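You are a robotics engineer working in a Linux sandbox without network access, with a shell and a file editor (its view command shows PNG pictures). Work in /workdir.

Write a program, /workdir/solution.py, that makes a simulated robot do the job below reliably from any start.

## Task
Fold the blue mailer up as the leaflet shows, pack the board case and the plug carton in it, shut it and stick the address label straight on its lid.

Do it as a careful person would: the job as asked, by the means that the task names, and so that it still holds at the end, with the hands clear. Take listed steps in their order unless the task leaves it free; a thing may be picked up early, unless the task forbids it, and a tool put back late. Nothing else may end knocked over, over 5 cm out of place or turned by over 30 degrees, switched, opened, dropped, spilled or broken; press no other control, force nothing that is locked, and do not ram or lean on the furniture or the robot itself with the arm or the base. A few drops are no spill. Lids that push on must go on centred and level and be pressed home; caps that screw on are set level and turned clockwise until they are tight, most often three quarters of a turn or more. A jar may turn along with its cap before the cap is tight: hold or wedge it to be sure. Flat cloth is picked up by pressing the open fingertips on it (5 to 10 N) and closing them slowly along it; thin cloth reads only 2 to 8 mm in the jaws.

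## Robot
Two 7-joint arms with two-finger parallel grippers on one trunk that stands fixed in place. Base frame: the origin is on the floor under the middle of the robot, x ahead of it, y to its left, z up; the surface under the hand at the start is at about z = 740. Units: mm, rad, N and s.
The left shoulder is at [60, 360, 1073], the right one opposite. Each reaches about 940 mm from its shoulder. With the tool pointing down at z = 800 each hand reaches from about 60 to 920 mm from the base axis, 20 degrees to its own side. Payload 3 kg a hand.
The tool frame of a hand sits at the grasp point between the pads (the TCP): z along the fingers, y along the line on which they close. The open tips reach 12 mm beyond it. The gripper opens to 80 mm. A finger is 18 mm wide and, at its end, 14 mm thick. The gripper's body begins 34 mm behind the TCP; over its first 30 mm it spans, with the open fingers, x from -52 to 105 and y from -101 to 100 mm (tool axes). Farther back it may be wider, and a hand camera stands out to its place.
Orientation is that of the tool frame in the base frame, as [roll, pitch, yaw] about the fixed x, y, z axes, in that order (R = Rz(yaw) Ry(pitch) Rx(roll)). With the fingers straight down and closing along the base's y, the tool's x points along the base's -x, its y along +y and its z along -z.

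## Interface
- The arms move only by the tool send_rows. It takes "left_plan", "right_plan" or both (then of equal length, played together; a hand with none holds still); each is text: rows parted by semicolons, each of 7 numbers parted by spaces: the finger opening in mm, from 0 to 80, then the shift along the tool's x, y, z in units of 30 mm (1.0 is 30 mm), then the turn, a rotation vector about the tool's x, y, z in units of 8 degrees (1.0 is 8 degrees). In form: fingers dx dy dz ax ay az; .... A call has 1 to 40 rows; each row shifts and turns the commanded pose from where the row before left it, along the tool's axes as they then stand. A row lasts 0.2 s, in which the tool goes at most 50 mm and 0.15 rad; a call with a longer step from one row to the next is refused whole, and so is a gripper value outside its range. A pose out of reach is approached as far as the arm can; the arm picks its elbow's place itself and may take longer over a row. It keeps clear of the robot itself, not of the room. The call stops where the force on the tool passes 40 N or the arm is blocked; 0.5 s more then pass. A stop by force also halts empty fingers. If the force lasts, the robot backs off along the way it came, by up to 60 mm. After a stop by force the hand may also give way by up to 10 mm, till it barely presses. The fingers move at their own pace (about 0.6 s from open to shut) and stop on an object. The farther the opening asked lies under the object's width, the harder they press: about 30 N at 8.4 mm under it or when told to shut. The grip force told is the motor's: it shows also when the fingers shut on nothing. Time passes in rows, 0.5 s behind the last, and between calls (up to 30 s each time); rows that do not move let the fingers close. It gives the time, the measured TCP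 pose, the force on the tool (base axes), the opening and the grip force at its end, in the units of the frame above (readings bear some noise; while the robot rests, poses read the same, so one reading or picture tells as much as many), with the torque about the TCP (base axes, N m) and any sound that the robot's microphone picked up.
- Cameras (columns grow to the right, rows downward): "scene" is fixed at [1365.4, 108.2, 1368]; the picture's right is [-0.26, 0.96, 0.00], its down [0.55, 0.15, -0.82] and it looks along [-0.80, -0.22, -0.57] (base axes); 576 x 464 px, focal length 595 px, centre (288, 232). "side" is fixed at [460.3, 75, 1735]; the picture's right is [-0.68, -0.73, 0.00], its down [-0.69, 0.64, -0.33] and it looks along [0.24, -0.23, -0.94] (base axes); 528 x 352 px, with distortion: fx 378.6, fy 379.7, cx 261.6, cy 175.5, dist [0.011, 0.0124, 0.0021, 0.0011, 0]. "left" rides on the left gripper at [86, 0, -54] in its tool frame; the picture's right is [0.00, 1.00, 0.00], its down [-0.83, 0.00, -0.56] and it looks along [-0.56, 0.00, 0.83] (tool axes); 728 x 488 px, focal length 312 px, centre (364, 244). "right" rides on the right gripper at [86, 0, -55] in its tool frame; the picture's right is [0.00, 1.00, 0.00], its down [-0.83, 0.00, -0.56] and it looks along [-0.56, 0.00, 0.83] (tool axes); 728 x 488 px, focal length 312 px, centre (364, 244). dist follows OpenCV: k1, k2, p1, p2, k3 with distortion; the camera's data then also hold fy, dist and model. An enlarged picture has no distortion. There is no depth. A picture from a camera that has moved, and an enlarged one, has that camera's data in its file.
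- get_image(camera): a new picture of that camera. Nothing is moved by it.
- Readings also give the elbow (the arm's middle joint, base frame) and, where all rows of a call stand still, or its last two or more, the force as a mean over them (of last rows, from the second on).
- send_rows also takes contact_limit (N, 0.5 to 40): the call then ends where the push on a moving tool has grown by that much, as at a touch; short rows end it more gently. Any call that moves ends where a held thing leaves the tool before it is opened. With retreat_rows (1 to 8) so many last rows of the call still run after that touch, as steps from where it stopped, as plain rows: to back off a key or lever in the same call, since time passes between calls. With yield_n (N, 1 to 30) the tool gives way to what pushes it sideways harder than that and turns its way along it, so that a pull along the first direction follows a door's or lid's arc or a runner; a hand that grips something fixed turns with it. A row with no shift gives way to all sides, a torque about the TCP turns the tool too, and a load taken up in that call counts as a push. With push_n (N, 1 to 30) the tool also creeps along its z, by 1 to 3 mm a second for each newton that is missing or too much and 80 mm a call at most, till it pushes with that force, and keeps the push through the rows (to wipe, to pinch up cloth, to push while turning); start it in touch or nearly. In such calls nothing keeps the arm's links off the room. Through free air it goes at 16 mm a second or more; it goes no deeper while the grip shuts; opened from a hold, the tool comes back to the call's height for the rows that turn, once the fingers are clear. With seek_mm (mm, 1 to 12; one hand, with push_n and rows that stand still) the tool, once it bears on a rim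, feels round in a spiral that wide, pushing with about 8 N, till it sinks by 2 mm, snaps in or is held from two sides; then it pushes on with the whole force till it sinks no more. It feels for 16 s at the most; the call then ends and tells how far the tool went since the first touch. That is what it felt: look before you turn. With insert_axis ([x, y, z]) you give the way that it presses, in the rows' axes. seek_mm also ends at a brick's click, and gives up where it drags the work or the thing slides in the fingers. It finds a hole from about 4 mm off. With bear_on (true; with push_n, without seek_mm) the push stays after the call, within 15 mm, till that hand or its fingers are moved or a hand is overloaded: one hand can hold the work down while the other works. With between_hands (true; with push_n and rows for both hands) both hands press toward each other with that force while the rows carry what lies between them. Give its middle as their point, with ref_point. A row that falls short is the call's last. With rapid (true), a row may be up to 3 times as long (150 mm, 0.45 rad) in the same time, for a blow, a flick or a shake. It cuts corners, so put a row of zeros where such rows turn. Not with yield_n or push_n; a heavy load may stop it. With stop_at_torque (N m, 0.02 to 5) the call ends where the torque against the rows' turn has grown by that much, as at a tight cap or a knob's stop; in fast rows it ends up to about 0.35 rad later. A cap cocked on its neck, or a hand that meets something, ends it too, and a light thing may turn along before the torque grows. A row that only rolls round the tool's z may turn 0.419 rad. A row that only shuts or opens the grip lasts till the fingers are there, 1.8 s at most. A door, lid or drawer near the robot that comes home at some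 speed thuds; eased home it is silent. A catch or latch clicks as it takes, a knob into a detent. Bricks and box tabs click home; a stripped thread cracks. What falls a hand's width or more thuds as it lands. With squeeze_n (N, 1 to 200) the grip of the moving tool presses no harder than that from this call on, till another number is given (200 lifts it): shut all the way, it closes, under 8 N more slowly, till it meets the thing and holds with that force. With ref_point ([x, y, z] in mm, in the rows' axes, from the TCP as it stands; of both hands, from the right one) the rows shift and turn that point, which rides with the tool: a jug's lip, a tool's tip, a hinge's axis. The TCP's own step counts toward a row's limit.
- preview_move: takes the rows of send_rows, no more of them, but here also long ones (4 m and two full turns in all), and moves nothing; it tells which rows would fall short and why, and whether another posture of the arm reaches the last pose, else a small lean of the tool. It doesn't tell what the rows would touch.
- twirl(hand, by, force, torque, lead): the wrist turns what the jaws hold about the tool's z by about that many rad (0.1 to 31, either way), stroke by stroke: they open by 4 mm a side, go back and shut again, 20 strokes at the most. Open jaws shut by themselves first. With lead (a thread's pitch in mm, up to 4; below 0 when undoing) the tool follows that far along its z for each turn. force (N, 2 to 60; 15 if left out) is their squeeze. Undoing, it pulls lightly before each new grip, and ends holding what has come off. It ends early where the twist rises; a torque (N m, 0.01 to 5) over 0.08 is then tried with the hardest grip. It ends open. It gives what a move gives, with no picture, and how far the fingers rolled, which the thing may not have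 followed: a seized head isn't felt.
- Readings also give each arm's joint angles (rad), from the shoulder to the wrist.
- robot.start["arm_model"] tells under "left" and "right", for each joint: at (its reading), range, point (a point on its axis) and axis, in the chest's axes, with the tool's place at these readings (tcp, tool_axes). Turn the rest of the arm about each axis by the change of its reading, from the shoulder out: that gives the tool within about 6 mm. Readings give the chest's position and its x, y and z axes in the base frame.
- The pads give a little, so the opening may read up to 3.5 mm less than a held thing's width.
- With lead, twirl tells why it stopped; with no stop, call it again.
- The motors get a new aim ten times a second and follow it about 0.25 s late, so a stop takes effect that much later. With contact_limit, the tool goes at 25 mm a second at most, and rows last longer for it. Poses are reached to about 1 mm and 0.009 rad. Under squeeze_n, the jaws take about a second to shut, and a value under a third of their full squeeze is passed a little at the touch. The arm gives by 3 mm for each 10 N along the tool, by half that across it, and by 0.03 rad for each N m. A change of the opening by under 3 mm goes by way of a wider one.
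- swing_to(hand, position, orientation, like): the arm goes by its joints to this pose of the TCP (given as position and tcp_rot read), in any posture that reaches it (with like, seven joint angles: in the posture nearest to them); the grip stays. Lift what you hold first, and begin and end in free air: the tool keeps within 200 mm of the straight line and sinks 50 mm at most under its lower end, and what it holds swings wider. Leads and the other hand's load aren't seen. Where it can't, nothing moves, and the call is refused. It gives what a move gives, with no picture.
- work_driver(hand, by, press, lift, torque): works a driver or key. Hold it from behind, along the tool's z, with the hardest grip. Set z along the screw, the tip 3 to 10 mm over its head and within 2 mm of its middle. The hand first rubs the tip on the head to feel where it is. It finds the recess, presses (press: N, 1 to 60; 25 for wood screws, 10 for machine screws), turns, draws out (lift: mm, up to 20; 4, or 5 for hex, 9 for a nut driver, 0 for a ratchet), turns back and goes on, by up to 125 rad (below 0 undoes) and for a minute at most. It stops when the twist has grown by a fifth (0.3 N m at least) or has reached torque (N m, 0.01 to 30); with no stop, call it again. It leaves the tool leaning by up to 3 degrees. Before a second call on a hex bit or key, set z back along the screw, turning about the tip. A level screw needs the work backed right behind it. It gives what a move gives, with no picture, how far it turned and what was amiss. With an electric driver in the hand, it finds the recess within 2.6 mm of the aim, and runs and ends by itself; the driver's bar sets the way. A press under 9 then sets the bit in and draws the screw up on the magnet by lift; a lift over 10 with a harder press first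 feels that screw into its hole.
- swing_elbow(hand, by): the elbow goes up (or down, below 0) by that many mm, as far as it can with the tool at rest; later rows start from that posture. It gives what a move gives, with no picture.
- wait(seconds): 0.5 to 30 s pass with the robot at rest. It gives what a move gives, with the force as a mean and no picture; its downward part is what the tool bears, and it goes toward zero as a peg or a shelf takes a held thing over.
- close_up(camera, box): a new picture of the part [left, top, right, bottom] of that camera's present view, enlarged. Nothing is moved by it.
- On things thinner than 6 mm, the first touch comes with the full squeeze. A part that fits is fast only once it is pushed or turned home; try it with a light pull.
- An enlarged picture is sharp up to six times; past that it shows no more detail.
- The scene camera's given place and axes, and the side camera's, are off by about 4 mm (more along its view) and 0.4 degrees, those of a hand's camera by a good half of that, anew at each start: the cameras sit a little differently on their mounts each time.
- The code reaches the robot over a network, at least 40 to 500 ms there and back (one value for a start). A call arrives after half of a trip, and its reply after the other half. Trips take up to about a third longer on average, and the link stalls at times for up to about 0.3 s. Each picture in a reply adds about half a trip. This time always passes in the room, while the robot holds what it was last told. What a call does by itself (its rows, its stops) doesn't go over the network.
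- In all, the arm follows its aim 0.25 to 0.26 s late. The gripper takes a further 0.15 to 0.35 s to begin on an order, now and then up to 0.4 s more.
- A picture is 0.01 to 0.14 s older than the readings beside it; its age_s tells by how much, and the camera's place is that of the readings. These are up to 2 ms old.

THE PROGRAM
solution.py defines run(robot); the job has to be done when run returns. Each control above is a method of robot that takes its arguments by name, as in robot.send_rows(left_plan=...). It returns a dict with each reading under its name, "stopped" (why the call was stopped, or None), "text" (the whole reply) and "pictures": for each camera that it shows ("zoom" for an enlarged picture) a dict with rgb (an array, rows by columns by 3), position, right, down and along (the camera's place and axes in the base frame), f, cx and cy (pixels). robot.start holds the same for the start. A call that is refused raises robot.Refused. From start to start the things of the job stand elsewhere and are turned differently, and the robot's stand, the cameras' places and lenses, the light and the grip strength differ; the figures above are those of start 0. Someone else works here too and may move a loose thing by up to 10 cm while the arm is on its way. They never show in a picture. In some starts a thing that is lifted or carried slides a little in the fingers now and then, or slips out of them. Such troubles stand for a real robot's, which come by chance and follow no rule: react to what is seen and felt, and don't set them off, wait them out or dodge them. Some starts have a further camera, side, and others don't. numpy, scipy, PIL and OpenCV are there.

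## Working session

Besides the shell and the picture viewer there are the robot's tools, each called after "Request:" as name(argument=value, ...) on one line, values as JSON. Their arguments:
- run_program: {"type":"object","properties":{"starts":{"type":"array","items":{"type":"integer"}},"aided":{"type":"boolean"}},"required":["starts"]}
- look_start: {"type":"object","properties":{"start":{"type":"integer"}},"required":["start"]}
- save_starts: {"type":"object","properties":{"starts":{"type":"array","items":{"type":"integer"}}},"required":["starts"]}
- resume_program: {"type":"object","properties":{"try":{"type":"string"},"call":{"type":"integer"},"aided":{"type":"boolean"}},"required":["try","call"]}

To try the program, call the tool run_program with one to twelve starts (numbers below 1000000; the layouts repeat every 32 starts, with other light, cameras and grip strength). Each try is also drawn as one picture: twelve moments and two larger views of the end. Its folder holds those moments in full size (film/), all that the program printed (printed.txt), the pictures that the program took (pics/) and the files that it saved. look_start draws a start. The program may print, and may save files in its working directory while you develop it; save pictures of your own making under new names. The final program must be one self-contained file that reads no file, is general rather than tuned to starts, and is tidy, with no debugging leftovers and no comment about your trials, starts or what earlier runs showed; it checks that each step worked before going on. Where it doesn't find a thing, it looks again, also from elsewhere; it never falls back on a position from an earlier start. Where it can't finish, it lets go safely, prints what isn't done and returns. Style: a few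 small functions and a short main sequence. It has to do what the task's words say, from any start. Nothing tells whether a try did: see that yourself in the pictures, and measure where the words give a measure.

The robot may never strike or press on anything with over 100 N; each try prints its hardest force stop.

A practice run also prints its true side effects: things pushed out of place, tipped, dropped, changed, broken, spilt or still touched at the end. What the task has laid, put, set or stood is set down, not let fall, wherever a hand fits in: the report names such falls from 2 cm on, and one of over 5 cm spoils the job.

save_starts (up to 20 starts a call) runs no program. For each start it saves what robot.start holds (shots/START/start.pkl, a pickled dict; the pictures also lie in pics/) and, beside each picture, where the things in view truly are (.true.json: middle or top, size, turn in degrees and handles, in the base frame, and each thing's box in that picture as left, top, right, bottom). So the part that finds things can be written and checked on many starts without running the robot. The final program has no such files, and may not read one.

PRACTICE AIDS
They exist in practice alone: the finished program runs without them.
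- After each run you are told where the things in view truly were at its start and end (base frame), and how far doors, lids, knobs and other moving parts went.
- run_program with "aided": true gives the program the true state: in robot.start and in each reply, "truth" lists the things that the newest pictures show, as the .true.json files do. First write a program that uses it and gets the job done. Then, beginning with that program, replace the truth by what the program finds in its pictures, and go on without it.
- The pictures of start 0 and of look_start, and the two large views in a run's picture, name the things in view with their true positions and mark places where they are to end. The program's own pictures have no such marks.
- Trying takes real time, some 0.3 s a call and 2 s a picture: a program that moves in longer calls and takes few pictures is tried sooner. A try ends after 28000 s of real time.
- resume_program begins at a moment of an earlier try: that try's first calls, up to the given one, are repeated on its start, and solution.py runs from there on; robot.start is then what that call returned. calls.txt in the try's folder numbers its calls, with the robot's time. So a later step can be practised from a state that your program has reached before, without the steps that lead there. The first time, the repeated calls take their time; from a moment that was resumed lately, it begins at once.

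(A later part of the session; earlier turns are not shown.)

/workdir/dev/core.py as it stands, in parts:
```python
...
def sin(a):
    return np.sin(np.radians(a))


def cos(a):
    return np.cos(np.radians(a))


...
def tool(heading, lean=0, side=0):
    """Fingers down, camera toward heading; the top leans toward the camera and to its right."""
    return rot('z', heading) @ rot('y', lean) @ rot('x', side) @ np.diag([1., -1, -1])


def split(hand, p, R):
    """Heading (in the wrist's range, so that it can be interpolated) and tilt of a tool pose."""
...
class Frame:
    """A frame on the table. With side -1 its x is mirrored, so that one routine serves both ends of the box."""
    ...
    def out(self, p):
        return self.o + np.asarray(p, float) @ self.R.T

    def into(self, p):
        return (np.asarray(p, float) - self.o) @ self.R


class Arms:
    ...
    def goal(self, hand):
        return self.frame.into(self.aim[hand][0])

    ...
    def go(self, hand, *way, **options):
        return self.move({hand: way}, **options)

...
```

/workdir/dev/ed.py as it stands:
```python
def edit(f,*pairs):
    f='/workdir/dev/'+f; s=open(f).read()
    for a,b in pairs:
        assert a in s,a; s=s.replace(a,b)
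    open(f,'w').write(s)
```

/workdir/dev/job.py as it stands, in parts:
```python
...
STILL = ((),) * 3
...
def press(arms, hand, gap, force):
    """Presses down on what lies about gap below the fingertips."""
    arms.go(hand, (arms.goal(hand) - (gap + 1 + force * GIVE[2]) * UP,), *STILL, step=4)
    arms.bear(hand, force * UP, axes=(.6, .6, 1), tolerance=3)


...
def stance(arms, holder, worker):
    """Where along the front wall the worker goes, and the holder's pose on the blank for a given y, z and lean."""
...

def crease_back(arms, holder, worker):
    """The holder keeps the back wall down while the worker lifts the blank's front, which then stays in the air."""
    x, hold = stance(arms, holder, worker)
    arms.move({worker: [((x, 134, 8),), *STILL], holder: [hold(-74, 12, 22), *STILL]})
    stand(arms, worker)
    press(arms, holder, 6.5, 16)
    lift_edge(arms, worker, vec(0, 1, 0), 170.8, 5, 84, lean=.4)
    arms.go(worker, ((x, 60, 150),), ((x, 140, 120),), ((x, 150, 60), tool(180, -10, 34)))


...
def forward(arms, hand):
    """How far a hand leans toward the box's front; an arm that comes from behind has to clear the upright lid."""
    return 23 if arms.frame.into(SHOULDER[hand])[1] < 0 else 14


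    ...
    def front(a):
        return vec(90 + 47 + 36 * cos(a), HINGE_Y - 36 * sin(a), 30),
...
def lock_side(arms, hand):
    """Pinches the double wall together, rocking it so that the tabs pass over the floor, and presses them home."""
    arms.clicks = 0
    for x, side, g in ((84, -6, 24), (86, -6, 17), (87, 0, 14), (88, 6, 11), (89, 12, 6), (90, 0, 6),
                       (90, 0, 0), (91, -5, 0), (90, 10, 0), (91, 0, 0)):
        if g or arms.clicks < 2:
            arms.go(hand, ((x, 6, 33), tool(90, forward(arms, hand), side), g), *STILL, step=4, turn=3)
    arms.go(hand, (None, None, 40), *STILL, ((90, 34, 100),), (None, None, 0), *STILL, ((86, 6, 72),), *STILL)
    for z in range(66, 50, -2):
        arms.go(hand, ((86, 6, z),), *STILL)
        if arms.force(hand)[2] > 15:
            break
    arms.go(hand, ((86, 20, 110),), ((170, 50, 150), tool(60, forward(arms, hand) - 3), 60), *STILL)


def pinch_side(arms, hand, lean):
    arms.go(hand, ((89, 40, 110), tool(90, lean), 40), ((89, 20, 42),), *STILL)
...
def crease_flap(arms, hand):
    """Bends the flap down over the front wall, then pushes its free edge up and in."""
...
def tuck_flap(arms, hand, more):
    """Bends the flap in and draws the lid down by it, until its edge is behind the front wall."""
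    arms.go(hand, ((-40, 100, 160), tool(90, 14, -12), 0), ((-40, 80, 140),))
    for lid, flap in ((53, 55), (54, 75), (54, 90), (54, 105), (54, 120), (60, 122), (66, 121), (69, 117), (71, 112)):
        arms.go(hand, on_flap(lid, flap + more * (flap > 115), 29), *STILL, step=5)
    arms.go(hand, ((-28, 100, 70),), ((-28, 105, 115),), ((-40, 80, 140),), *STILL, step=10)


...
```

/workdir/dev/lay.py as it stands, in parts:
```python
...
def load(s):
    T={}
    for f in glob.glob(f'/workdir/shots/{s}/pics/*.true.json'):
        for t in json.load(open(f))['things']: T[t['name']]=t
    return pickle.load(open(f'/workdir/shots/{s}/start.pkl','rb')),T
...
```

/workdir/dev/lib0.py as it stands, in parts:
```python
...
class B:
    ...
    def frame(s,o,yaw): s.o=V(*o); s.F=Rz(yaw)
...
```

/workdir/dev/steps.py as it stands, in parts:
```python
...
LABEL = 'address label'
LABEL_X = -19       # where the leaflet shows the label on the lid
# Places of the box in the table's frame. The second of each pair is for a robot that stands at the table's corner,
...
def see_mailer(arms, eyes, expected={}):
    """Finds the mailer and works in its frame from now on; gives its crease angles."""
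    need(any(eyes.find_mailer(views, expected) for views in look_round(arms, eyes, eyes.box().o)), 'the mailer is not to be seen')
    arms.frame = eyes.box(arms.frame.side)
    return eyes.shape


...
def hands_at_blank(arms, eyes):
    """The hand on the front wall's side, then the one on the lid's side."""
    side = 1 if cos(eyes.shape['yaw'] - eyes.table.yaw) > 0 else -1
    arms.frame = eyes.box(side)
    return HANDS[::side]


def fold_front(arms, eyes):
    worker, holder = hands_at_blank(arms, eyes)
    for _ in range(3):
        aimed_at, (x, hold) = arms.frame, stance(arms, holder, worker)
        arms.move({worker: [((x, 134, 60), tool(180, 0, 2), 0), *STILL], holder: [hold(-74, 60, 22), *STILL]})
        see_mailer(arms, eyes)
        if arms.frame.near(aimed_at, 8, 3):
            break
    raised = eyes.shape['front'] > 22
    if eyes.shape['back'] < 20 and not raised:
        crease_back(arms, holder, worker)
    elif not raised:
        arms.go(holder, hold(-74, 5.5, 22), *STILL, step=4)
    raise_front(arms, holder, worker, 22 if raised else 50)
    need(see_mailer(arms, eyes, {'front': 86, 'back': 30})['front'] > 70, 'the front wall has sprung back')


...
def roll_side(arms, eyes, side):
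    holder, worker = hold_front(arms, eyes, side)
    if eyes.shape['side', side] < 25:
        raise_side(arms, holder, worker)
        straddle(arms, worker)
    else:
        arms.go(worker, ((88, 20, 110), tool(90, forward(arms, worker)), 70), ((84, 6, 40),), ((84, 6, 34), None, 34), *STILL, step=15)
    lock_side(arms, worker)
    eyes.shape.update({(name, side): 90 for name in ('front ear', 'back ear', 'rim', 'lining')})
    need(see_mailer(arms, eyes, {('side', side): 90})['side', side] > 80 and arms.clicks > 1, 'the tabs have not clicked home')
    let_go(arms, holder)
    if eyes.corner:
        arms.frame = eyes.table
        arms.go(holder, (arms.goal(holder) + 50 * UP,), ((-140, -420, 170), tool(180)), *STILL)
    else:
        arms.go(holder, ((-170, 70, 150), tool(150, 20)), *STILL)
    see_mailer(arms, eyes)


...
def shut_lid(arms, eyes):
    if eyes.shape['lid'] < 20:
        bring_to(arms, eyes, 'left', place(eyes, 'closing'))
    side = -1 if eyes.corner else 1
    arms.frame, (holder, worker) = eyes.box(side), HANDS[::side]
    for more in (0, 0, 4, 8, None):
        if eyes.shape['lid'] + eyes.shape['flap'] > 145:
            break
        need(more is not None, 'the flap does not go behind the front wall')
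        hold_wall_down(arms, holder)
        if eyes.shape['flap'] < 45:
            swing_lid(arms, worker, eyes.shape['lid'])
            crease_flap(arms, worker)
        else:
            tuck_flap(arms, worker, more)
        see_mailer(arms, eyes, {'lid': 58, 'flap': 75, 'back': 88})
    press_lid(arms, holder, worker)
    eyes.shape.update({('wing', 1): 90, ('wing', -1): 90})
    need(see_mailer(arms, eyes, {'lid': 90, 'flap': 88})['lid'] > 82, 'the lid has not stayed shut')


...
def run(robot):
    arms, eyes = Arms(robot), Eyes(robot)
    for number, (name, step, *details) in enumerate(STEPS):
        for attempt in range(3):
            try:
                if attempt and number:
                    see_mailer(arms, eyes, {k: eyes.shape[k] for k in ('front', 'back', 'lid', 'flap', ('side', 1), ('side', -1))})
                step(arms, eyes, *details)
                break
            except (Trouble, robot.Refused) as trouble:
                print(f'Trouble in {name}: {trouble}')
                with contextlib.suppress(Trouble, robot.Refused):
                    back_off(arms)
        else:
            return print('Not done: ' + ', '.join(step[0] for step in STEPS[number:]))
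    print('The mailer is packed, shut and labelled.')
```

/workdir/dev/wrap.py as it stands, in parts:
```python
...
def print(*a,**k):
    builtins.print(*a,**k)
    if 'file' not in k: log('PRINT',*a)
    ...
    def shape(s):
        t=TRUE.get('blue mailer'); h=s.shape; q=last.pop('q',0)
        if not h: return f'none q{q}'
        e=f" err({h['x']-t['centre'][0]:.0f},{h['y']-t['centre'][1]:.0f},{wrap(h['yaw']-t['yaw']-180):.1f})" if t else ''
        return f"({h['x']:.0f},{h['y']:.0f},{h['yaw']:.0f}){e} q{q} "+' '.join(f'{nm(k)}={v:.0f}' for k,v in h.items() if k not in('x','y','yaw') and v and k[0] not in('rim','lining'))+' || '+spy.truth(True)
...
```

```bash
cd /workdir; for d in runs/06[2-4]_start*; do echo -n "${d#runs/}: "; awk '/^STEP 11/{p=1} /^STEP 12/{p=0} p&&/^#.*(crease_flap|tuck_flap|press_lid)/{split($2,a,"<"); last=a[1]} p&&/^SEE mailer/{match($0,/q\[[0-9.]*/); q=substr($0,RSTART+2,RLENGTH-2); match($0,/lid=[-0-9]* flap=[-0-9]*/); s=substr($0,RSTART,RLENGTH); gsub(/lid=/,"",s); gsub(/ flap=/,"/",s); match($0,/ L=[-0-9]*/); L=substr($0,RSTART+3,RLENGTH-3); match($0,/ T=[-0-9]*/); T=substr($0,RSTART+3,RLENGTH-3); printf "%s %s(%s/%s)q%s; ", substr(last,1,2), s,L,T,q}' $d/log.txt; echo; done | grep q | cut -c1-330; echo; RUN=064 ./lc 49 464 482 150
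```

```text
062_start33:  1/0(/)q0.84;  1/-0(/)q0.85;  1/-0(/)q0.69;  -0/0(/)q0.85; 
062_start35:  4/-7(/)q0.73;  1/-0(-1/)q0.89;  2/-3(-1/)q0.71;  0/-0(-1/)q0.93; 
062_start38:  2/-2(/)q0.82;  -0/0(-1/)q0.89;  -0/-1(-1/)q0.66;  -0/-0(/)q0.89; 
062_start43:  1/0(/)q0.75;  -1/-0(-1/)q0.89;  -1/0(-1/)q0.73;  -0/1(-1/)q0.91; 
062_start57:  3/-2(/)q0.76;  1/-0(-1/)q0.81;  4/-4(-1/)q0.72;  1/-0(/)q0.84; 
062_start79:  2/-0(/)q0.79;  0/-0(/)q0.87;  0/-0(/)q0.7;  0/0(/)q0.87; 
062_start80:  3/-5(/)q0.88;  0/-1(/)q0.85;  1/-1(/)q0.7;  1/-2(/)q0.88; 
062_start95:  1/0(/)q0.86;  -0/0(-1/)q0.9;  0/-0(-1/)q0.76;  0/1(-1/)q0.94; 
063_start36: cr 46/69(46/67)q0.67; tu 70/113(71/100)q0.69; pr 96/169(96/83)q0.81; 
063_start37: cr 49/65(48/65)q0.72; tu 68/113(69/101)q0.66; pr 95/163(96/83)q0.81; 
063_start42: cr 55/18(48/67)q0.42; cr 45/67(44/67)q0.57; tu 53/68(52/67)q0.59; tu 73/100(71/98)q0.53; pr 98/89(98/81)q0.73; 
063_start50:  1/-18(/-18)q0.72; cr 47/28(46/68)q0.69; cr 43/67(42/68)q0.82; tu 53/68(52/68)q0.81; tu 72/104(73/98)q0.78; pr 93/88(97/82)q0.76; 
063_start62: cr 46/67(46/68)q0.64; tu 70/116(71/101)q0.66; pr 94/169(95/84)q0.86; 
064_start45: cr 47/27(46/68)q0.53; cr 41/69(42/68)q0.68; tu 51/70(52/68)q0.69; tu 73/109(74/97)q0.64; pr 97/175(98/81)q0.83; 
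064_start49: cr 46/27(46/68)q0.55; cr 45/31(41/68)q0.54; cr 44/36(43/68)q0.5; cr 44/67(43/68)q0.65; cr 44/67(43/68)q0.87; tu 52/68(52/68)q0.7; tu 72/109(73/97)q0.65; pr 95/88(98/81)q0.75; 
064_start51: cr 43/69(45/68)q0.63; tu 70/111(72/99)q0.67; pr 96/155(97/82)q0.75; 
064_start53: cr 47/69(47/68)q0.7; tu 70/107(71/100)q0.64; pr 97/190(97/82)q0.87; 
064_start54: cr 48/64(49/63)q0.69; tu 70/111(71/100)q0.69; pr 96/168(96/83)q0.87; 
064_start55: cr 50/63(49/63)q0.49; tu 65/118(71/100)q0.52; pr 93/88(96/83)q0.84; 
064_start72: cr 52/25(52/54)q0.47; cr 58/75(47/55)q0.4; cr 47/55(47/55)q0.57; tu 52/25(52/55)q0.45; cr 47/33(47/56)q0.44; cr 48/54(47/56)q0.76; tu 55/56(55/56)q0.58; tu 74/96(74/97)q0.56; pr 97/155(98/81)q0.76; 
064_start78:  -0/0(-1/1)q0.81; cr 51/19(45/68)q0.67; cr 43/67(42/68)q0.81; tu 52/68(52/68)q0.83; tu 71/103(72/98)q0.84; pr 95/90(98/81)q0.77; 
064_start82:  -0/1(-1/1)q0.85; cr 45/29(47/65)q0.66; cr 43/64(42/65)q0.8; tu 52/65(52/65)q0.8; tu 72/101(73/98)q0.77; pr 93/141(97/81)q0.82; 
064_start91:  -0/0(-1/)q0.79; cr 50/54(49/55)q0.77; tu 71/105(72/100)q0.8; pr 93/90(96/84)q0.75; 

#464 hold_wall_down t988 L[94 -0 71] g70 f[-0 0 -0] 
#465 hold_wall_down t991 L[90 -0 63] g70 f[1 7 23] 
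#466 bear<hold_wall_down t992 L[91 -0 63] g70 f[1 5 23] 
#467 bear<hold_wall_down t993 L[90 -0 63] g70 f[2 4 24 ] 
#468 bear<hold_wall_down t994 L[90 -0 63] g70 f[3 3 23] 
#469 bear<hold_wall_down t996 L[90 -0 63] g70 f[3 2 26] 
#470 tuck_flap t997 fl[5 1 28] R[-39 80 141] g0 f[-0 0 0] 
#471 tuck_flap t1000 fl[5 1 28] R[-26 64 118] g0 f[-0 0 0 ] 
#472 tuck_flap t1001 fl[5 1 29] R[-27 63 106] g0 f[-0 0 0 ] 
#473 tuck_flap t1003 fl[4 1 28] R[-27 58 100] g0 f[0 0 -0] 
#474 tuck_flap t1005 fl[3 1 28] R[-26 52 95] g0 f[0 -0 -0] L=40 T=73 
#475 tuck_flap t1006 fl[4 1 28] R[-27 46 92] g0 f[-1 1 0 ] L=37 T=83 
#476 tuck_flap t1008 fl[3 1 28] R[-27 47 82] g0 f[-1 1 0] L=40 T=88 
#477 tuck_flap t1010 fl[3 0 27] R[-27 51 73] g0 f[-1 5 5] 
#478 tuck_flap t1011 fl[4 -1 27] R[-27 54 69] g0 f[-1 6 5] T=94 
#479 tuck_flap t1013 fl[3 0 27] R[-27 56 66 ] g0 f[-1 5 4] 
#480 tuck_flap t1017 fl[3 1 28] R[-40 80 141] g0 f[-0 1 -0] L=52 T=68 
```

```bash
cd /workdir; RUN=064 ./lc 52 16 62 190
```

```text
SEE address label cpu2 (390,-162,-23) err(1,0,-0.8) [0.76, 0.55, 0.94]
STEP 1 fold_front() call 16 t18 table [388 120] 0
#17 fold_front t28 L[55 134 58] g0 f[-0 -0 0] R[-18 -74 58] g70 f[0 -0 0 ] 
SEE mailer True cpu1 (628,-55,-16) err(0,0,0.1) front=-1 back=-0 lid=1 flap=-1 
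#21 crease_back t32 L[57 133 8] g0 f[0 -0 -0] R[-17 -75 13] g70 f[0 0 0] 
#22 raise_elbow<crease_back elbow right t33 [-0 0 0 2 0 0 -1] -> [-0 0 0 2 0 0 -1] 
#23 stand<crease_back t35 L[54 134 0] g0 f[-0 0 0] 
#24 stand<crease_back t36 L[54 134 0] g0 f[-0 0 1] 
#25 stand<crease_back t37 L[54 134 0] g0 f[-1 0 3] 
#26 press<crease_back t39 R[-17 -73 6] g70 f[-5 -1 20] M[628,-55,742]/-16/0 
#27 bear<press t40 R[-17 -73 6] g70 f[-1 2 16 ] 
#28 lift_edge<crease_back t42 L[55 128 0] g0 f[0 -1 0] fr[-2 3 16] 
#29 nudge<lift_edge t43 L[54 127 1] g0 f[-0 3 0] fr[-2 1 16] 
#30 nudge<lift_edge t45 L[54 127 1] g0 f[0 4 -0] fr[-3 2 16] 
#31 lift_edge<crease_back t48 L[54 105 82] g0 f[3 3 0] fr[-2 1 16] B=26 F=6 M[627,-62,767]/-16/27 
#32 lift_edge<crease_back t51 L[53 134 1] g0 f[-0 -0 -0] fr[-1 0 16] B=4 F=0 M[628,-55,745]/-16/4 
#33 lift_edge<crease_back t52 L[54 129 2] g0 f[0 0 0 ] fr[-3 1 15] 
#34 nudge<lift_edge t54 L[54 127 1 ] g0 f[-0 1 1] fr[-2 0 16] 
#35 nudge<lift_edge t55 L[54 126 0] g0 f[-2 5 3] fr[-2 2 16] 
#36 nudge<lift_edge t56 L[54 125 0] g0 f[-3 7 3] fr[-2 1 16] M[628,-56,745]/-16/4 
#37 nudge<lift_edge t57 L[54 125 0] g0 f[0 7 1] fr[-2 1 15] 
#38 lift_edge<crease_back t63 L[53 -32 152] g0 f[-0 4 -1 ] fr[-3 -1 16] B=82 F=9 Or=2 Tl=-2 M[615,-104,798]/-17/83 
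#39 crease_back t65 L[55 150 62] g0 f[-0 -0 0] fr[-3 1 16] B=35 F=1 M[626,-66,775]/-16/36 
#40 raise_front t68 L[57 102 40] g0 f[-0 -0 -0] R[-5 8 57] g70 f[0 -0 1 ] M[625,-66,775]/-16/35 
#41 raise_front t72 L[52 105 29] g0 f[0 1 -5] R[-3 12 15] g70 f[0 -1 12] B=12 F=22 M[628,-57,751]/-17/10 
#42 press<raise_front t74 fl[0 1 -5] R[-3 14 5] g70 f[-4 -1 15] B=3 F=45 M[628,-56,741]/-17/0 
#43 bear<press t75 fl[0 1 -4] R[-3 14 5] g70 f[-2 -0 16] 
#44 raise_front t80 L[51 105 29] g0 f[0 0 0] fr[-3 0 17] 
#45 raise_front t82 R[-5 -30 12] g70 f[0 -0 -0] B=10 F=43 L=-2 M[628,-58,749]/-17/8 
#46 press<raise_front t84 R[-4 -31 4] g70 f[-5 -1 16] B=2 F=45 M[628,-57,741]/-17/0 
#47 bear<press t86 R[-4 -31 4] g70 f[-3 -0 18] 
#48 bear<press t87 R[-4 -31 4] g70 f[-0 -0 19] 
#49 raise_front t93 L[55 31 21] g0 f[-9 9 17] fr[0 -1 19] F=142 Or=0 Tl=0 efl=-15 efr=-15 
#50 raise_front t94 L[55 31 21] g0 f[-7 6 15] fr[0 -1 20] efl=-17 efr=-17 
#51 raise_front wait efl=-20 efr=-20
#52 raise_front t117 L[53 127 90] g0 f[0 -0 0 ] fr[0 -2 20] F=86 efl=-8 efr=-8 
#53 raise_front t120 R[-0 -202 256] g70 f[0 0 -0] B=9 M[628,-58,749]/-17/8 
SEE mailer True cpu5 (628,-57,-17) err(-0,1,0.1) front=69 back=1 lid=-2 flap=-0 
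PRINT Trouble in raising the front wall: the front wall has sprung back
#57 back_off t127 L[714 53 90 ] g12 f[-0 0 0] 
#58 back_off t130 L[725 71 123 ] g80 f[1 0 -0] 
#59 back_off t132 R[571 -249 257] g80 f[1 1 -0] 
#60 back_off t134 R[571 -249 257] g80 f[0 -0 -0] 
```

View /workdir/runs/064_start52/film.png

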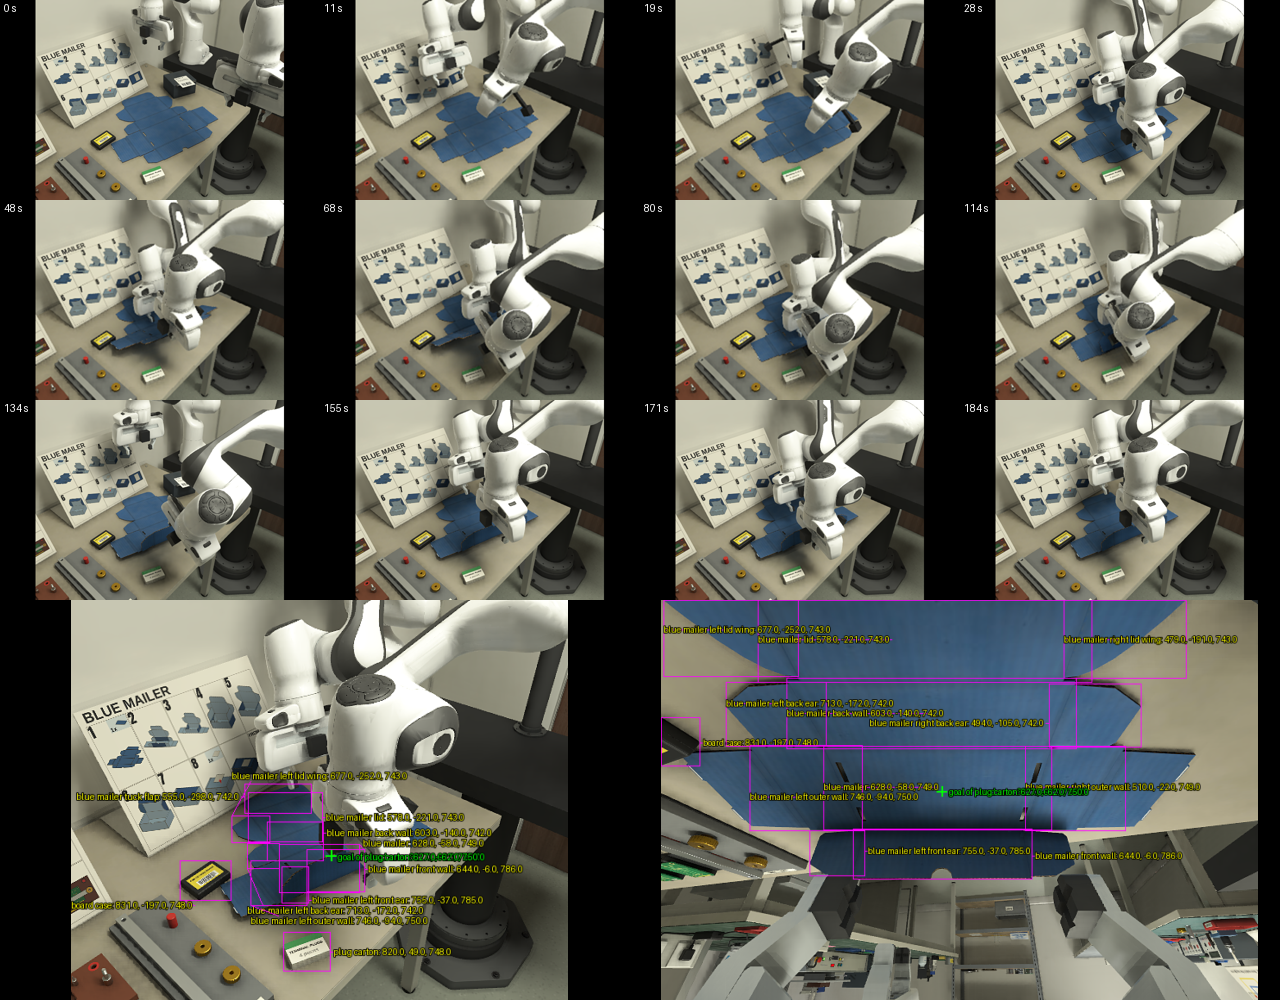

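```bash
cd /workdir; RUN=064 ./lc 58 36 52 150 | grep -E 'raise_front|crease'; cat dev/lay.py | head -30; python3 - <<'EOF'
import json,glob
for s in (20,):
    for f in glob.glob(f'/workdir/shots/{s}/pics/*scene.true.json')+glob.glob(f'/workdir/shots/{s}/*scene.true.json'):
        d=json.load(open(f)); d=d if isinstance(d,list) else d.get('things',d)
        print([t for t in d if 'leaflet' in t['name']])
EOF
ls shots/20 shots/20/pics
```

```text
#36 lift_edge<crease_back t56 L[54 -27 152] g0 f[1 0 -0] fr[-2 -2 15] B=82 F=5 Or=2 M[549,-103,797]/9/82 left hand out of reach, approached as far as 
#37 crease_back t58 L[53 146 60] g0 f[0 -1 0] fr[-2 -2 15] B=34 F=1 M[542,-64,774]/9/35 
#38 raise_front t61 L[53 102 41] g0 f[0 -0 0 ] R[-5 7 55] g70 f[-0 0 0] 
#39 raise_front t65 L[55 105 28] g0 f[2 1 -4] R[-4 12 15] g70 f[-2 1 12] B=24 F=23 L=-2 M[541,-54,751]/9/9 
#40 press<raise_front t67 fl[-1 1 -4] R[-4 13 5] g70 f[-4 2 15] F=44 M[541,-54,741]/9/0 
#42 raise_front t73 L[55 107 29 ] g0 f[0 0 1] fr[-2 2 18] 
#43 raise_front t75 R[-5 -33 11] g70 f[0 0 0] M[541,-54,742]/9/0 
#44 press<raise_front t77 R[-5 -31 4 ] g70 f[-8 -1 19] M[541,-54,741]/9/0 
#48 raise_front t86 L[55 31 21] g0 f[-3 6 16] fr[-3 -2 21] F=143 Or=0 M[542,-54,741]/9/0 efl=-18 efr=-18 
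#49 raise_front t87 L[55 31 21] g0 f[-4 9 17] fr[-3 -3 19] efl=-21 efr=-21 
#50 raise_front wait F=145 M[542,-55,741]/8/0 efl=-24 efr=-24
#51 raise_front t110 L[55 127 89] g0 f[0 -0 -0] fr[-1 -3 19] F=86 efl=-11 efr=-11 
#52 raise_front t113 R[-1 -201 261] g70 f[-0 0 -0] B=26 M[542,-55,742]/8/0 
import pickle, json, glob, numpy as np, cv2
def load(s):
    T={}
    for f in glob.glob(f'/workdir/shots/{s}/pics/*.true.json'):
        for t in json.load(open(f))['things']: T[t['name']]=t
    return pickle.load(open(f'/workdir/shots/{s}/start.pkl','rb')),T
def proj(c,P):
    d=P-c['position']; z=d@c['along']; x=d@c['right']/z; y=d@c['down']/z
    if 'dist' in c:
        k1,k2,p1,p2,k3=c['dist']; r=x*x+y*y; k=1+k1*r+k2*r*r+k3*r**3
        x,y=x*k+2*p1*x*y+p2*(r+2*x*x),y*k+p1*(r+2*y*y)+2*p2*x*y
    return np.stack([np.where(z>1,c['cx']+c['f']*x,-1e4),c['cy']+c.get('fy',c['f'])*y],-1)
if __name__=='__main__':
  tiles=[]
  for s in range(32):
    d,T=load(s); m=T['blue mailer']; a=np.radians(m['yaw']+180)
    ex=np.array([np.cos(a),np.sin(a),0]);ey=np.array([-np.sin(a),np.cos(a),0]);o=np.array(m['centre'])
    f=lambda n:np.round([(np.array(T[n]['centre'])-o)@e for e in(ex,ey)]).astype(int).tolist() if n in T else None
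    gap=None
    if 'leaflet' in T:
        L=T['leaflet'];b=np.radians(L['yaw']+180);n=np.array([-np.sin(b),np.cos(b),0])
        gap=int((o-275*ey-np.array(L['centre']))@n-96)
    print(s,'gap',gap,'lab',f('address label'),'B',f('board case'),'P',f('plug carton'),end=' | ' if s%2==0 else '\n')
    X,Y=np.meshgrid(np.arange(100,1050,3.),np.arange(750,-560,-3.))
    u=proj(d['pictures']['side'],np.stack([X,Y,740+0*X],-1)).astype('f4')
    im=cv2.remap(d['pictures']['side']['rgb'][...,::-1].copy(),u[...,0],u[...,1],cv2.INTER_LINEAR)
    cv2.putText(im,str(s),(5,20),0,.7,(0,0,255),2)
    if s in(0,1,4,7,9,12,14,18,27,30): tiles.append(im)
  cv2.imwrite('/workdir/dev/a.png',np.vstack([np.hstack(tiles[:5]),np.hstack(tiles[5:])]))
[{'name': 'leaflet', 'centre': [658.0, -434.0, 873.0], 'size': [420.0, 193.0, 265.0], 'yaw': -180.0, 'tilt': 0, 'foot_top_z': [740.0, 1005.0], 'box': [0, 76, 252, 296]}]
shots/20:
pics
start.pkl

shots/20/pics:
000_left.json
000_left.png
000_left.true.json
000_right.json
000_right.png
000_right.true.json
000_scene.json
000_scene.png
000_scene.true.json
000_side.json
000_side.png
000_side.true.json
```

```bash
cd /workdir/dev; cat > /tmp/gap.py <<'EOF'
from lay import load
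import numpy as np
for s in range(32):
    d,T=load(s); m=T['blue mailer']; a=np.radians(m['yaw']+180)
    ex=np.array([np.cos(a),np.sin(a),0]);ey=np.array([-np.sin(a),np.cos(a),0]);o=np.array(m['centre'])
    if 'leaflet' not in T: print(s,'-',end=' | '); continue
    L=T['leaflet'];b=np.radians(L['yaw']+180);n=np.array([-np.sin(b),np.cos(b),0])
    pts=[(sx*x,y) for sx in(1,-1) for x,y in [(56,-276.4),(67,-273.7),(74.2,-265),(131,-199.8),(90,114.5),(141,97)]]
    g=min((o+x*ex+y*ey-np.array(L['centre']))@n-L['size'][1]/2 for x,y in pts)
    print(s,'yaw',int((m['yaw']-L['yaw']+180)%360-180),'gap',round(g),L['size'][1],end=' | ' if s%4<3 else '\n')
EOF
PYTHONPATH=$PYTHONPATH:. python3 /tmp/gap.py; cd ..; python3 -c "
from PIL import Image
a=Image.open('shots/20/pics/000_scene.png').crop((60,150,330,330)).resize((810,540),Image.LANCZOS); b=Image.open('shots/20/pics/000_right.png')
W=Image.new('RGB',(1540,540)); W.paste(a,(0,0)); W.paste(b,(810,0)); W.save('/tmp/m.png')"
```

```text
0 yaw 9 gap 13 193.0 | 1 yaw -7 gap 54 193.0 | 2 yaw 19 gap 23 193.0 | 3 yaw -15 gap 48 193.0
4 yaw -20 gap 34 193.0 | 5 yaw 19 gap 34 193.0 | 6 yaw -22 gap 32 193.0 | 7 yaw -4 gap 35 193.0
8 yaw 2 gap 62 193.0 | 9 yaw -7 gap 16 193.0 | 10 yaw -7 gap 41 193.0 | 11 yaw 12 gap 38 193.0
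12 yaw -3 gap 94 193.0 | 13 yaw -15 gap 71 193.0 | 14 - | 15 yaw 25 gap 63 193.0
16 yaw 3 gap 11 193.0 | 17 yaw -8 gap 5 193.0 | 18 yaw 4 gap 18 193.0 | 19 yaw -11 gap 73 193.0
20 yaw -16 gap 1 193.0 | 21 - | 22 yaw 19 gap 71 193.0 | 23 yaw 12 gap 72 193.0
24 yaw 17 gap 8 193.0 | 25 yaw 15 gap 49 193.0 | 26 yaw 10 gap 1 193.0 | 27 - | 28 yaw -9 gap 23 193.0 | 29 yaw -12 gap 57 193.0 | 30 yaw -109 gap 109 193.0 | 31 yaw 18 gap 54 193.0
```

View /tmp/m.png

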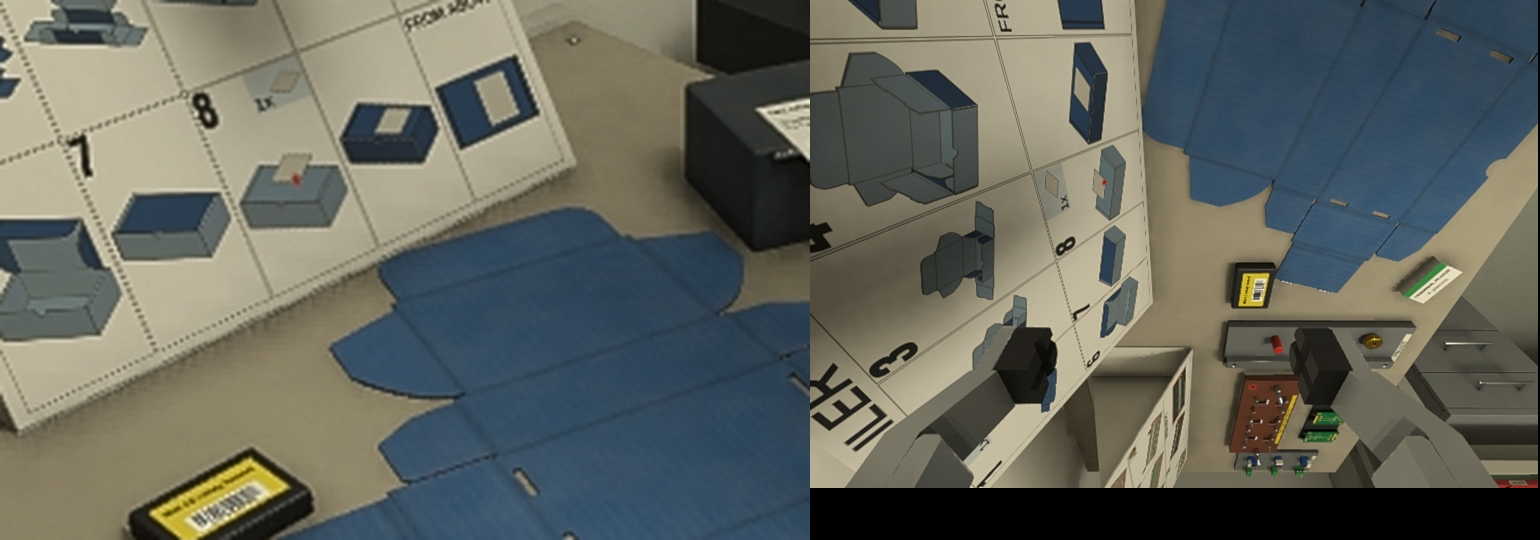

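```bash
cd /workdir; cat > /tmp/g2.py <<'EOF'
import glob,pickle,numpy as np,sys
sys.path.insert(0,'dev')
exec(open('dev/core.py').read())
seen={}
for d in sorted(glob.glob('runs/06[0-4]_start*')):
    n=int(d.split('start')[-1]); 
    for f in glob.glob(d+'/state*.pkl'):
        s=pickle.load(open(f,'rb'))
        if s['step']==1 and s['table'] and int(f.split('state')[-1][:-4])<30:
            T=Frame(*s['table']); h=s['shape']; B=Frame((h['x'],h['y'],740),h['yaw'])
            seen[n%32]=(round(T.into(B.out([(-65,-275,0),(65,-275,0)]))[:,1].min()),round(T.into(B.out([(55,114,0)]))[0,1]))
print(sorted(seen.items()))
EOF
python3 /tmp/g2.py; RUN=064 ./lc 91 17 58 170 | cut -c1-170
```

```text
[(0, (-450, -46)), (1, (-398, -11)), (3, (-410, -31)), (4, (-421, -53)), (5, (-425, -18)), (6, (-426, -62)), (7, (-424, -35)), (8, (-396, -3)), (9, (-440, -53)), (10, (-416, -28)), (11, (-420, -14)), (12, (-360, 29)), (13, (-384, -4)), (14, (-438, -50)), (15, (-395, 8)), (16, (-441, -44)), (17, (-451, -63)), (18, (-443, -44)), (19, (-386, -3)), (20, (-458, -82)), (21, (-376, 16)), (22, (-387, 20)), (23, (-383, 22)), (24, (-450, -43)), (25, (-409, -2)), (26, (-458, -54)), (27, (-414, -7)), (30, (-154, -273)), (31, (-403, 4))]
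#17 fold_front t29 L[24 134 60] g0 f[-0 -0 0] R[-40 -74 62] g0 f[0 -0 -0] 
SEE mailer True cpu1 (507,351,62) err(-1,-0,-0.1) front=-1 back=-0 lid=-0 flap=3 
#21 crease_back t32 L[23 134 7] g0 f[-0 -0 0] R[-40 -73 14] g0 f[0 -1 -0] 
#22 stand<crease_back t34 L[25 133 1] g0 f[0 0 -0] 
#23 stand<crease_back t36 L[25 133 0] g0 f[0 0 2 ] 
#24 stand<crease_back t36 L[25 133 0] g0 f[0 0 0] 
#25 press<crease_back t39 R[-40 -74 6] g0 f[-4 1 10] M[508,351,742]/62/0 
#26 bear<press t40 R[-40 -74 6] g0 f[-7 3 13 ] 
#27 bear<press t41 R[-40 -74 6] g0 f[-2 1 13] 
#28 bear<press t42 R[-40 -74 6] g0 f[-1 1 15] 
#29 lift_edge<crease_back t44 L[25 128 0] g0 f[-0 2 0] fr[-1 2 13] 
#30 nudge<lift_edge t45 L[25 127 0] g0 f[0 5 0] fr[-1 1 14] 
#31 lift_edge<crease_back t48 L[26 104 82] g0 f[-0 1 0] fr[-1 0 14] M[509,351,742]/62/0 
#32 lift_edge<crease_back t51 L[25 133 0] g0 f[-0 1 -0] fr[-1 0 13] 
#33 lift_edge<crease_back t53 L[25 127 0] g0 f[-0 0 0] fr[-1 0 14] 
#34 nudge<lift_edge t54 L[25 127 0] g0 f[0 5 0] fr[-1 -1 14] 
#35 lift_edge<crease_back t59 L[25 -28 152] g0 f[-2 2 0] fr[2 -3 13] B=81 F=6 Or=2 M[554,328,797]/60/81 
#36 crease_back t62 L[26 148 60] g0 f[0 0 1] fr[0 0 15] B=33 F=1 M[519,348,773]/60/33 
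#37 raise_front t65 L[25 102 42] g0 f[0 0 0] R[-55 8 58] g0 f[-0 1 1] M[518,348,773]/60/33 
#38 raise_front t69 L[25 105 28] g0 f[0 1 -3] R[-54 12 18] g0 f[-1 0 11] B=31 F=14 Or=4 M[514,351,757]/58/10 ebr=2 
#39 press<raise_front t71 fl[1 0 -4] R[-52 11 8] g0 f[-0 1 12] F=33 M[517,352,749]/57/4 efr=2 
#40 bear<press t72 fl[0 1 -3] R[-52 11 7] g0 f[2 0 13] M[517,352,748]/57/4 
#41 bear<press t73 fl[1 2 -4] R[-52 11 6] g0 f[0 0 15] F=36 Or=2 M[517,352,744]/57/1 
#42 raise_front t78 L[25 105 29] g0 f[0 -0 -0] fr[2 -1 13] F=38 M[518,351,741]/56/0 
#43 raise_front t81 R[-56 -31 14] g0 f[0 0 0] M[517,350,741]/57/0 
#44 press<raise_front t83 R[-54 -31 4] g0 f[-7 0 11] M[517,351,741]/56/0 
#45 bear<press t84 R[-54 -32 4] g0 f[-5 0 16] M[517,351,741]/57/0 
#46 bear<press t85 R[-54 -32 4] g0 f[-4 0 18] 
#47 bear<press t86 R[-54 -32 4] g0 f[-2 1 19] M[518,351,741]/57/0 
#48 raise_front t90 L[23 61 49] g0 f[1 0 0] B=29 Or=0 M[535,341,741]/54/0 stopped in row 13 (left hand): the force on the tool passed its limit at 45 N (the readings are 
#49 raise_front t91 R[-52 -32 4] g0 f[3 2 20] 
#50 raise_front t95 L[25 31 13] g0 f[0 4 5] fr[3 2 20] F=5 
#51 raise_front wait 
#52 raise_front t119 L[25 125 90] g0 f[-0 -0 0] fr[2 1 20] F=16 
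#53 raise_front t122 R[-121 -200 258] g0 f[0 0 -0] M[534,340,742]/54/0 
SEE mailer True cpu1 (535,339,54) err(1,-1,-0.1) front=17 back=30 lid=-2 flap=0 
PRINT Trouble in raising the front wall: the front wall has sprung back
#57 back_off t126 L[408 432 89] g12 f[0 -0 0 ] 
#58 back_off t128 L[391 448 122] g80 f[0 -0 0] 
```

```bash
cd /workdir/dev; cat > /tmp/e1.py <<'EOF'
from ed import edit
edit('job.py',
('''def crease_back(arms, holder, worker):''','''def draw_blank(arms, holder, worker, distance):
    """The holder presses on the blank and draws it toward its front."""
    _, hold = stance(arms, holder, worker)
    arms.go(holder, hold(-74, 12, 22), *STILL)
    press(arms, holder, 6.5, 7)
    arms.go(holder, (arms.goal(holder) + (0, distance, 0),), *STILL, step=4)
    arms.go(holder, hold(distance - 74, 60, 22), *STILL)


def crease_back(arms, holder, worker):'''),
('''    """Pinches the double wall together, rocking it so that the tabs pass over the floor, and presses them home."""
    arms.clicks = 0
    for x, side, g in ((84, -6, 24), (86, -6, 17), (87, 0, 14), (88, 6, 11), (89, 12, 6), (90, 0, 6),
                       (90, 0, 0), (91, -5, 0), (90, 10, 0), (91, 0, 0)):
        if g or arms.clicks < 2:
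            arms.go(hand, ((x, 6, 33), tool(90, forward(arms, hand), side), g), *STILL, step=4, turn=3)
    arms.go(hand, (None, None, 40), *STILL, ((90, 34, 100),), (None, None, 0), *STILL, ((86, 6, 72),), *STILL)
''','''    """Pinches the double wall together and rocks it, which works the tabs down into their slots; then presses them home."""
    arms.clicks, lean = 0, forward(arms, hand)
    stroke = [(89, 12, 6), (90, 0, 6), (90, 0, 0), (91, -6, 0), (89, 12, 14)]
    for x, side, g in [(84, -6, 24), (86, -6, 17), (87, 0, 14), (88, 6, 11)] + 3 * stroke:
        if arms.clicks < 2:
            arms.go(hand, ((x, 6, 33), tool(90, lean, side), g), *STILL, step=4, turn=3)
    arms.go(hand, (None, None, 40), *STILL, ((90, 34, 100), tool(90, lean)), (None, None, 0), *STILL, ((86, 6, 72),), *STILL)
'''),
('''tool(60, forward(arms, hand) - 3), 60), *STILL)


def pinch_side''','''tool(60, lean - 3), 60), *STILL)


def pinch_side'''))
edit('steps.py',
('''def fold_front(arms, eyes):
    worker, holder = hands_at_blank(arms, eyes)
    for _ in range(3):
''','''def approach_blank(arms, eyes, holder, worker):
    """Brings the hands over the blank, and draws it away from the leaflet if its flap could catch under that."""
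    for _ in range(3):
'''),
('''            break
    raised = eyes''','''            break
    room = eyes.table.into(arms.frame.out([(65, -275, 0), (-65, -275, 0)]))[:, 1].min() + DEPTH
    if room < 11:
        draw_blank(arms, holder, worker, 22 - max(room, 0))
        see_mailer(arms, eyes)


def fold_front(arms, eyes):
    worker, holder = hands_at_blank(arms, eyes)
    approach_blank(arms, eyes, holder, worker)
    raised = eyes'''),
('''LABEL_X = -19 ''','''DEPTH = 457         # free depth of the table, from its edge to the leaflet
LABEL_X = -19 '''),
('''    if eyes.shape['side', side] < 25:
''','''    if eyes.shape['side', side] < 25 or see_mailer(arms, eyes, {('side', side): 70})['side', side] < 70:
'''),
('''    for more in (0, 0, 4, 8, None):''','''    for more in (0, 0, 0, 4, 8, None):'''),
('''            crease_flap(arms, worker)
        else:
            tuck_flap(arms, worker, more)
        see_mailer(arms, eyes, {'lid': 58, 'flap': 75, 'back': 88})
''','''            crease_flap(arms, worker)
            see_mailer(arms, eyes, {'lid': 47, 'flap': 64, 'back': 87})
        else:
            tuck_flap(arms, worker, more)
            see_mailer(arms, eyes, {'lid': 58, 'flap': 75, 'back': 87})
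'''),
('''        for attempt in range(3):''','''        for attempt in range(6 if step is pack else 3):'''))
EOF
PYTHONPATH=$PYTHONPATH:. python3 /tmp/e1.py; cat ed.py; cat em; nproc; free -g | head -2
```

```text
def edit(f,*pairs):
    f='/workdir/dev/'+f; s=open(f).read()
    for a,b in pairs:
        assert a in s,a; s=s.replace(a,b)
    open(f,'w').write(s)
#!/bin/bash
# em N... : emulate starts on two cores, one line each
export OMP_NUM_THREADS=1 OPENBLAS_NUM_THREADS=1; cd /workdir/dev
printf '%s\n' "$@" | xargs -P2 -I{} sh -c 'python3 ${C:-c9}.py {} {}x 2>&1 > /tmp/em_{}.txt'
for n in "$@"; do cat /tmp/em_$n.txt | grep -v "turn_ears_in1 pinch_front<hold_front: card=-\?[0-9](l.wrist#[0-9]*)$" | cut -c1-130 | tr -d '\n' | sed 's/  */ /g; s/<[a-z_]*//g' | cut -c1-${W:-700}; done
2
               total        used        free      shared  buff/cache   available
Mem:               3           0           3           0           0           3
```

```bash
cd /workdir/dev; sed -i 's/for attempt in range(6 if step is pack else 3):/for attempt in range(5):/' steps.py; cd ..; ./mk dbg; time W=900 dev/em 20 28 29 26
```

```text
== 20 t1112 calls 373['r', 'l'] fold_front raise_front: arms=9(palm/palm#29) table=1(l.palm#29) turn_ears_in1 slide: card=11(l.wrist#49) turn_ears_in1 let_go: card=12(l.wrist#50) turn_ears_in1 fold_ears: feeder=11(r.fing#56)
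== 28 t1064 calls 352['r', 'l'] fold_front raise_front: arms=9(palm/palm#27) table=1(l.palm#27) turn_ears_in1 fold_ears: feeder=10(r.fing#54) turn_round slide: feeder=11(r.palm#178)
== 29 t1071 calls 354['r', 'l'] fold_front raise_front: arms=9(palm/palm#27) table=1(l.palm#27) turn_ears_in1 fold_ears: feeder=11(r.fing#54)
== 26 t1101 calls 363['r', 'l'] fold_front crease_back: arms=34(cam/wrist#22) fold_front lift_edge: arms=9(cam/wrist#21) fold_front raise_front: arms=9(palm/palm#29) table=1(l.palm#29)
real	0m8.505s
user	0m16.057s
sys	0m0.270s
```

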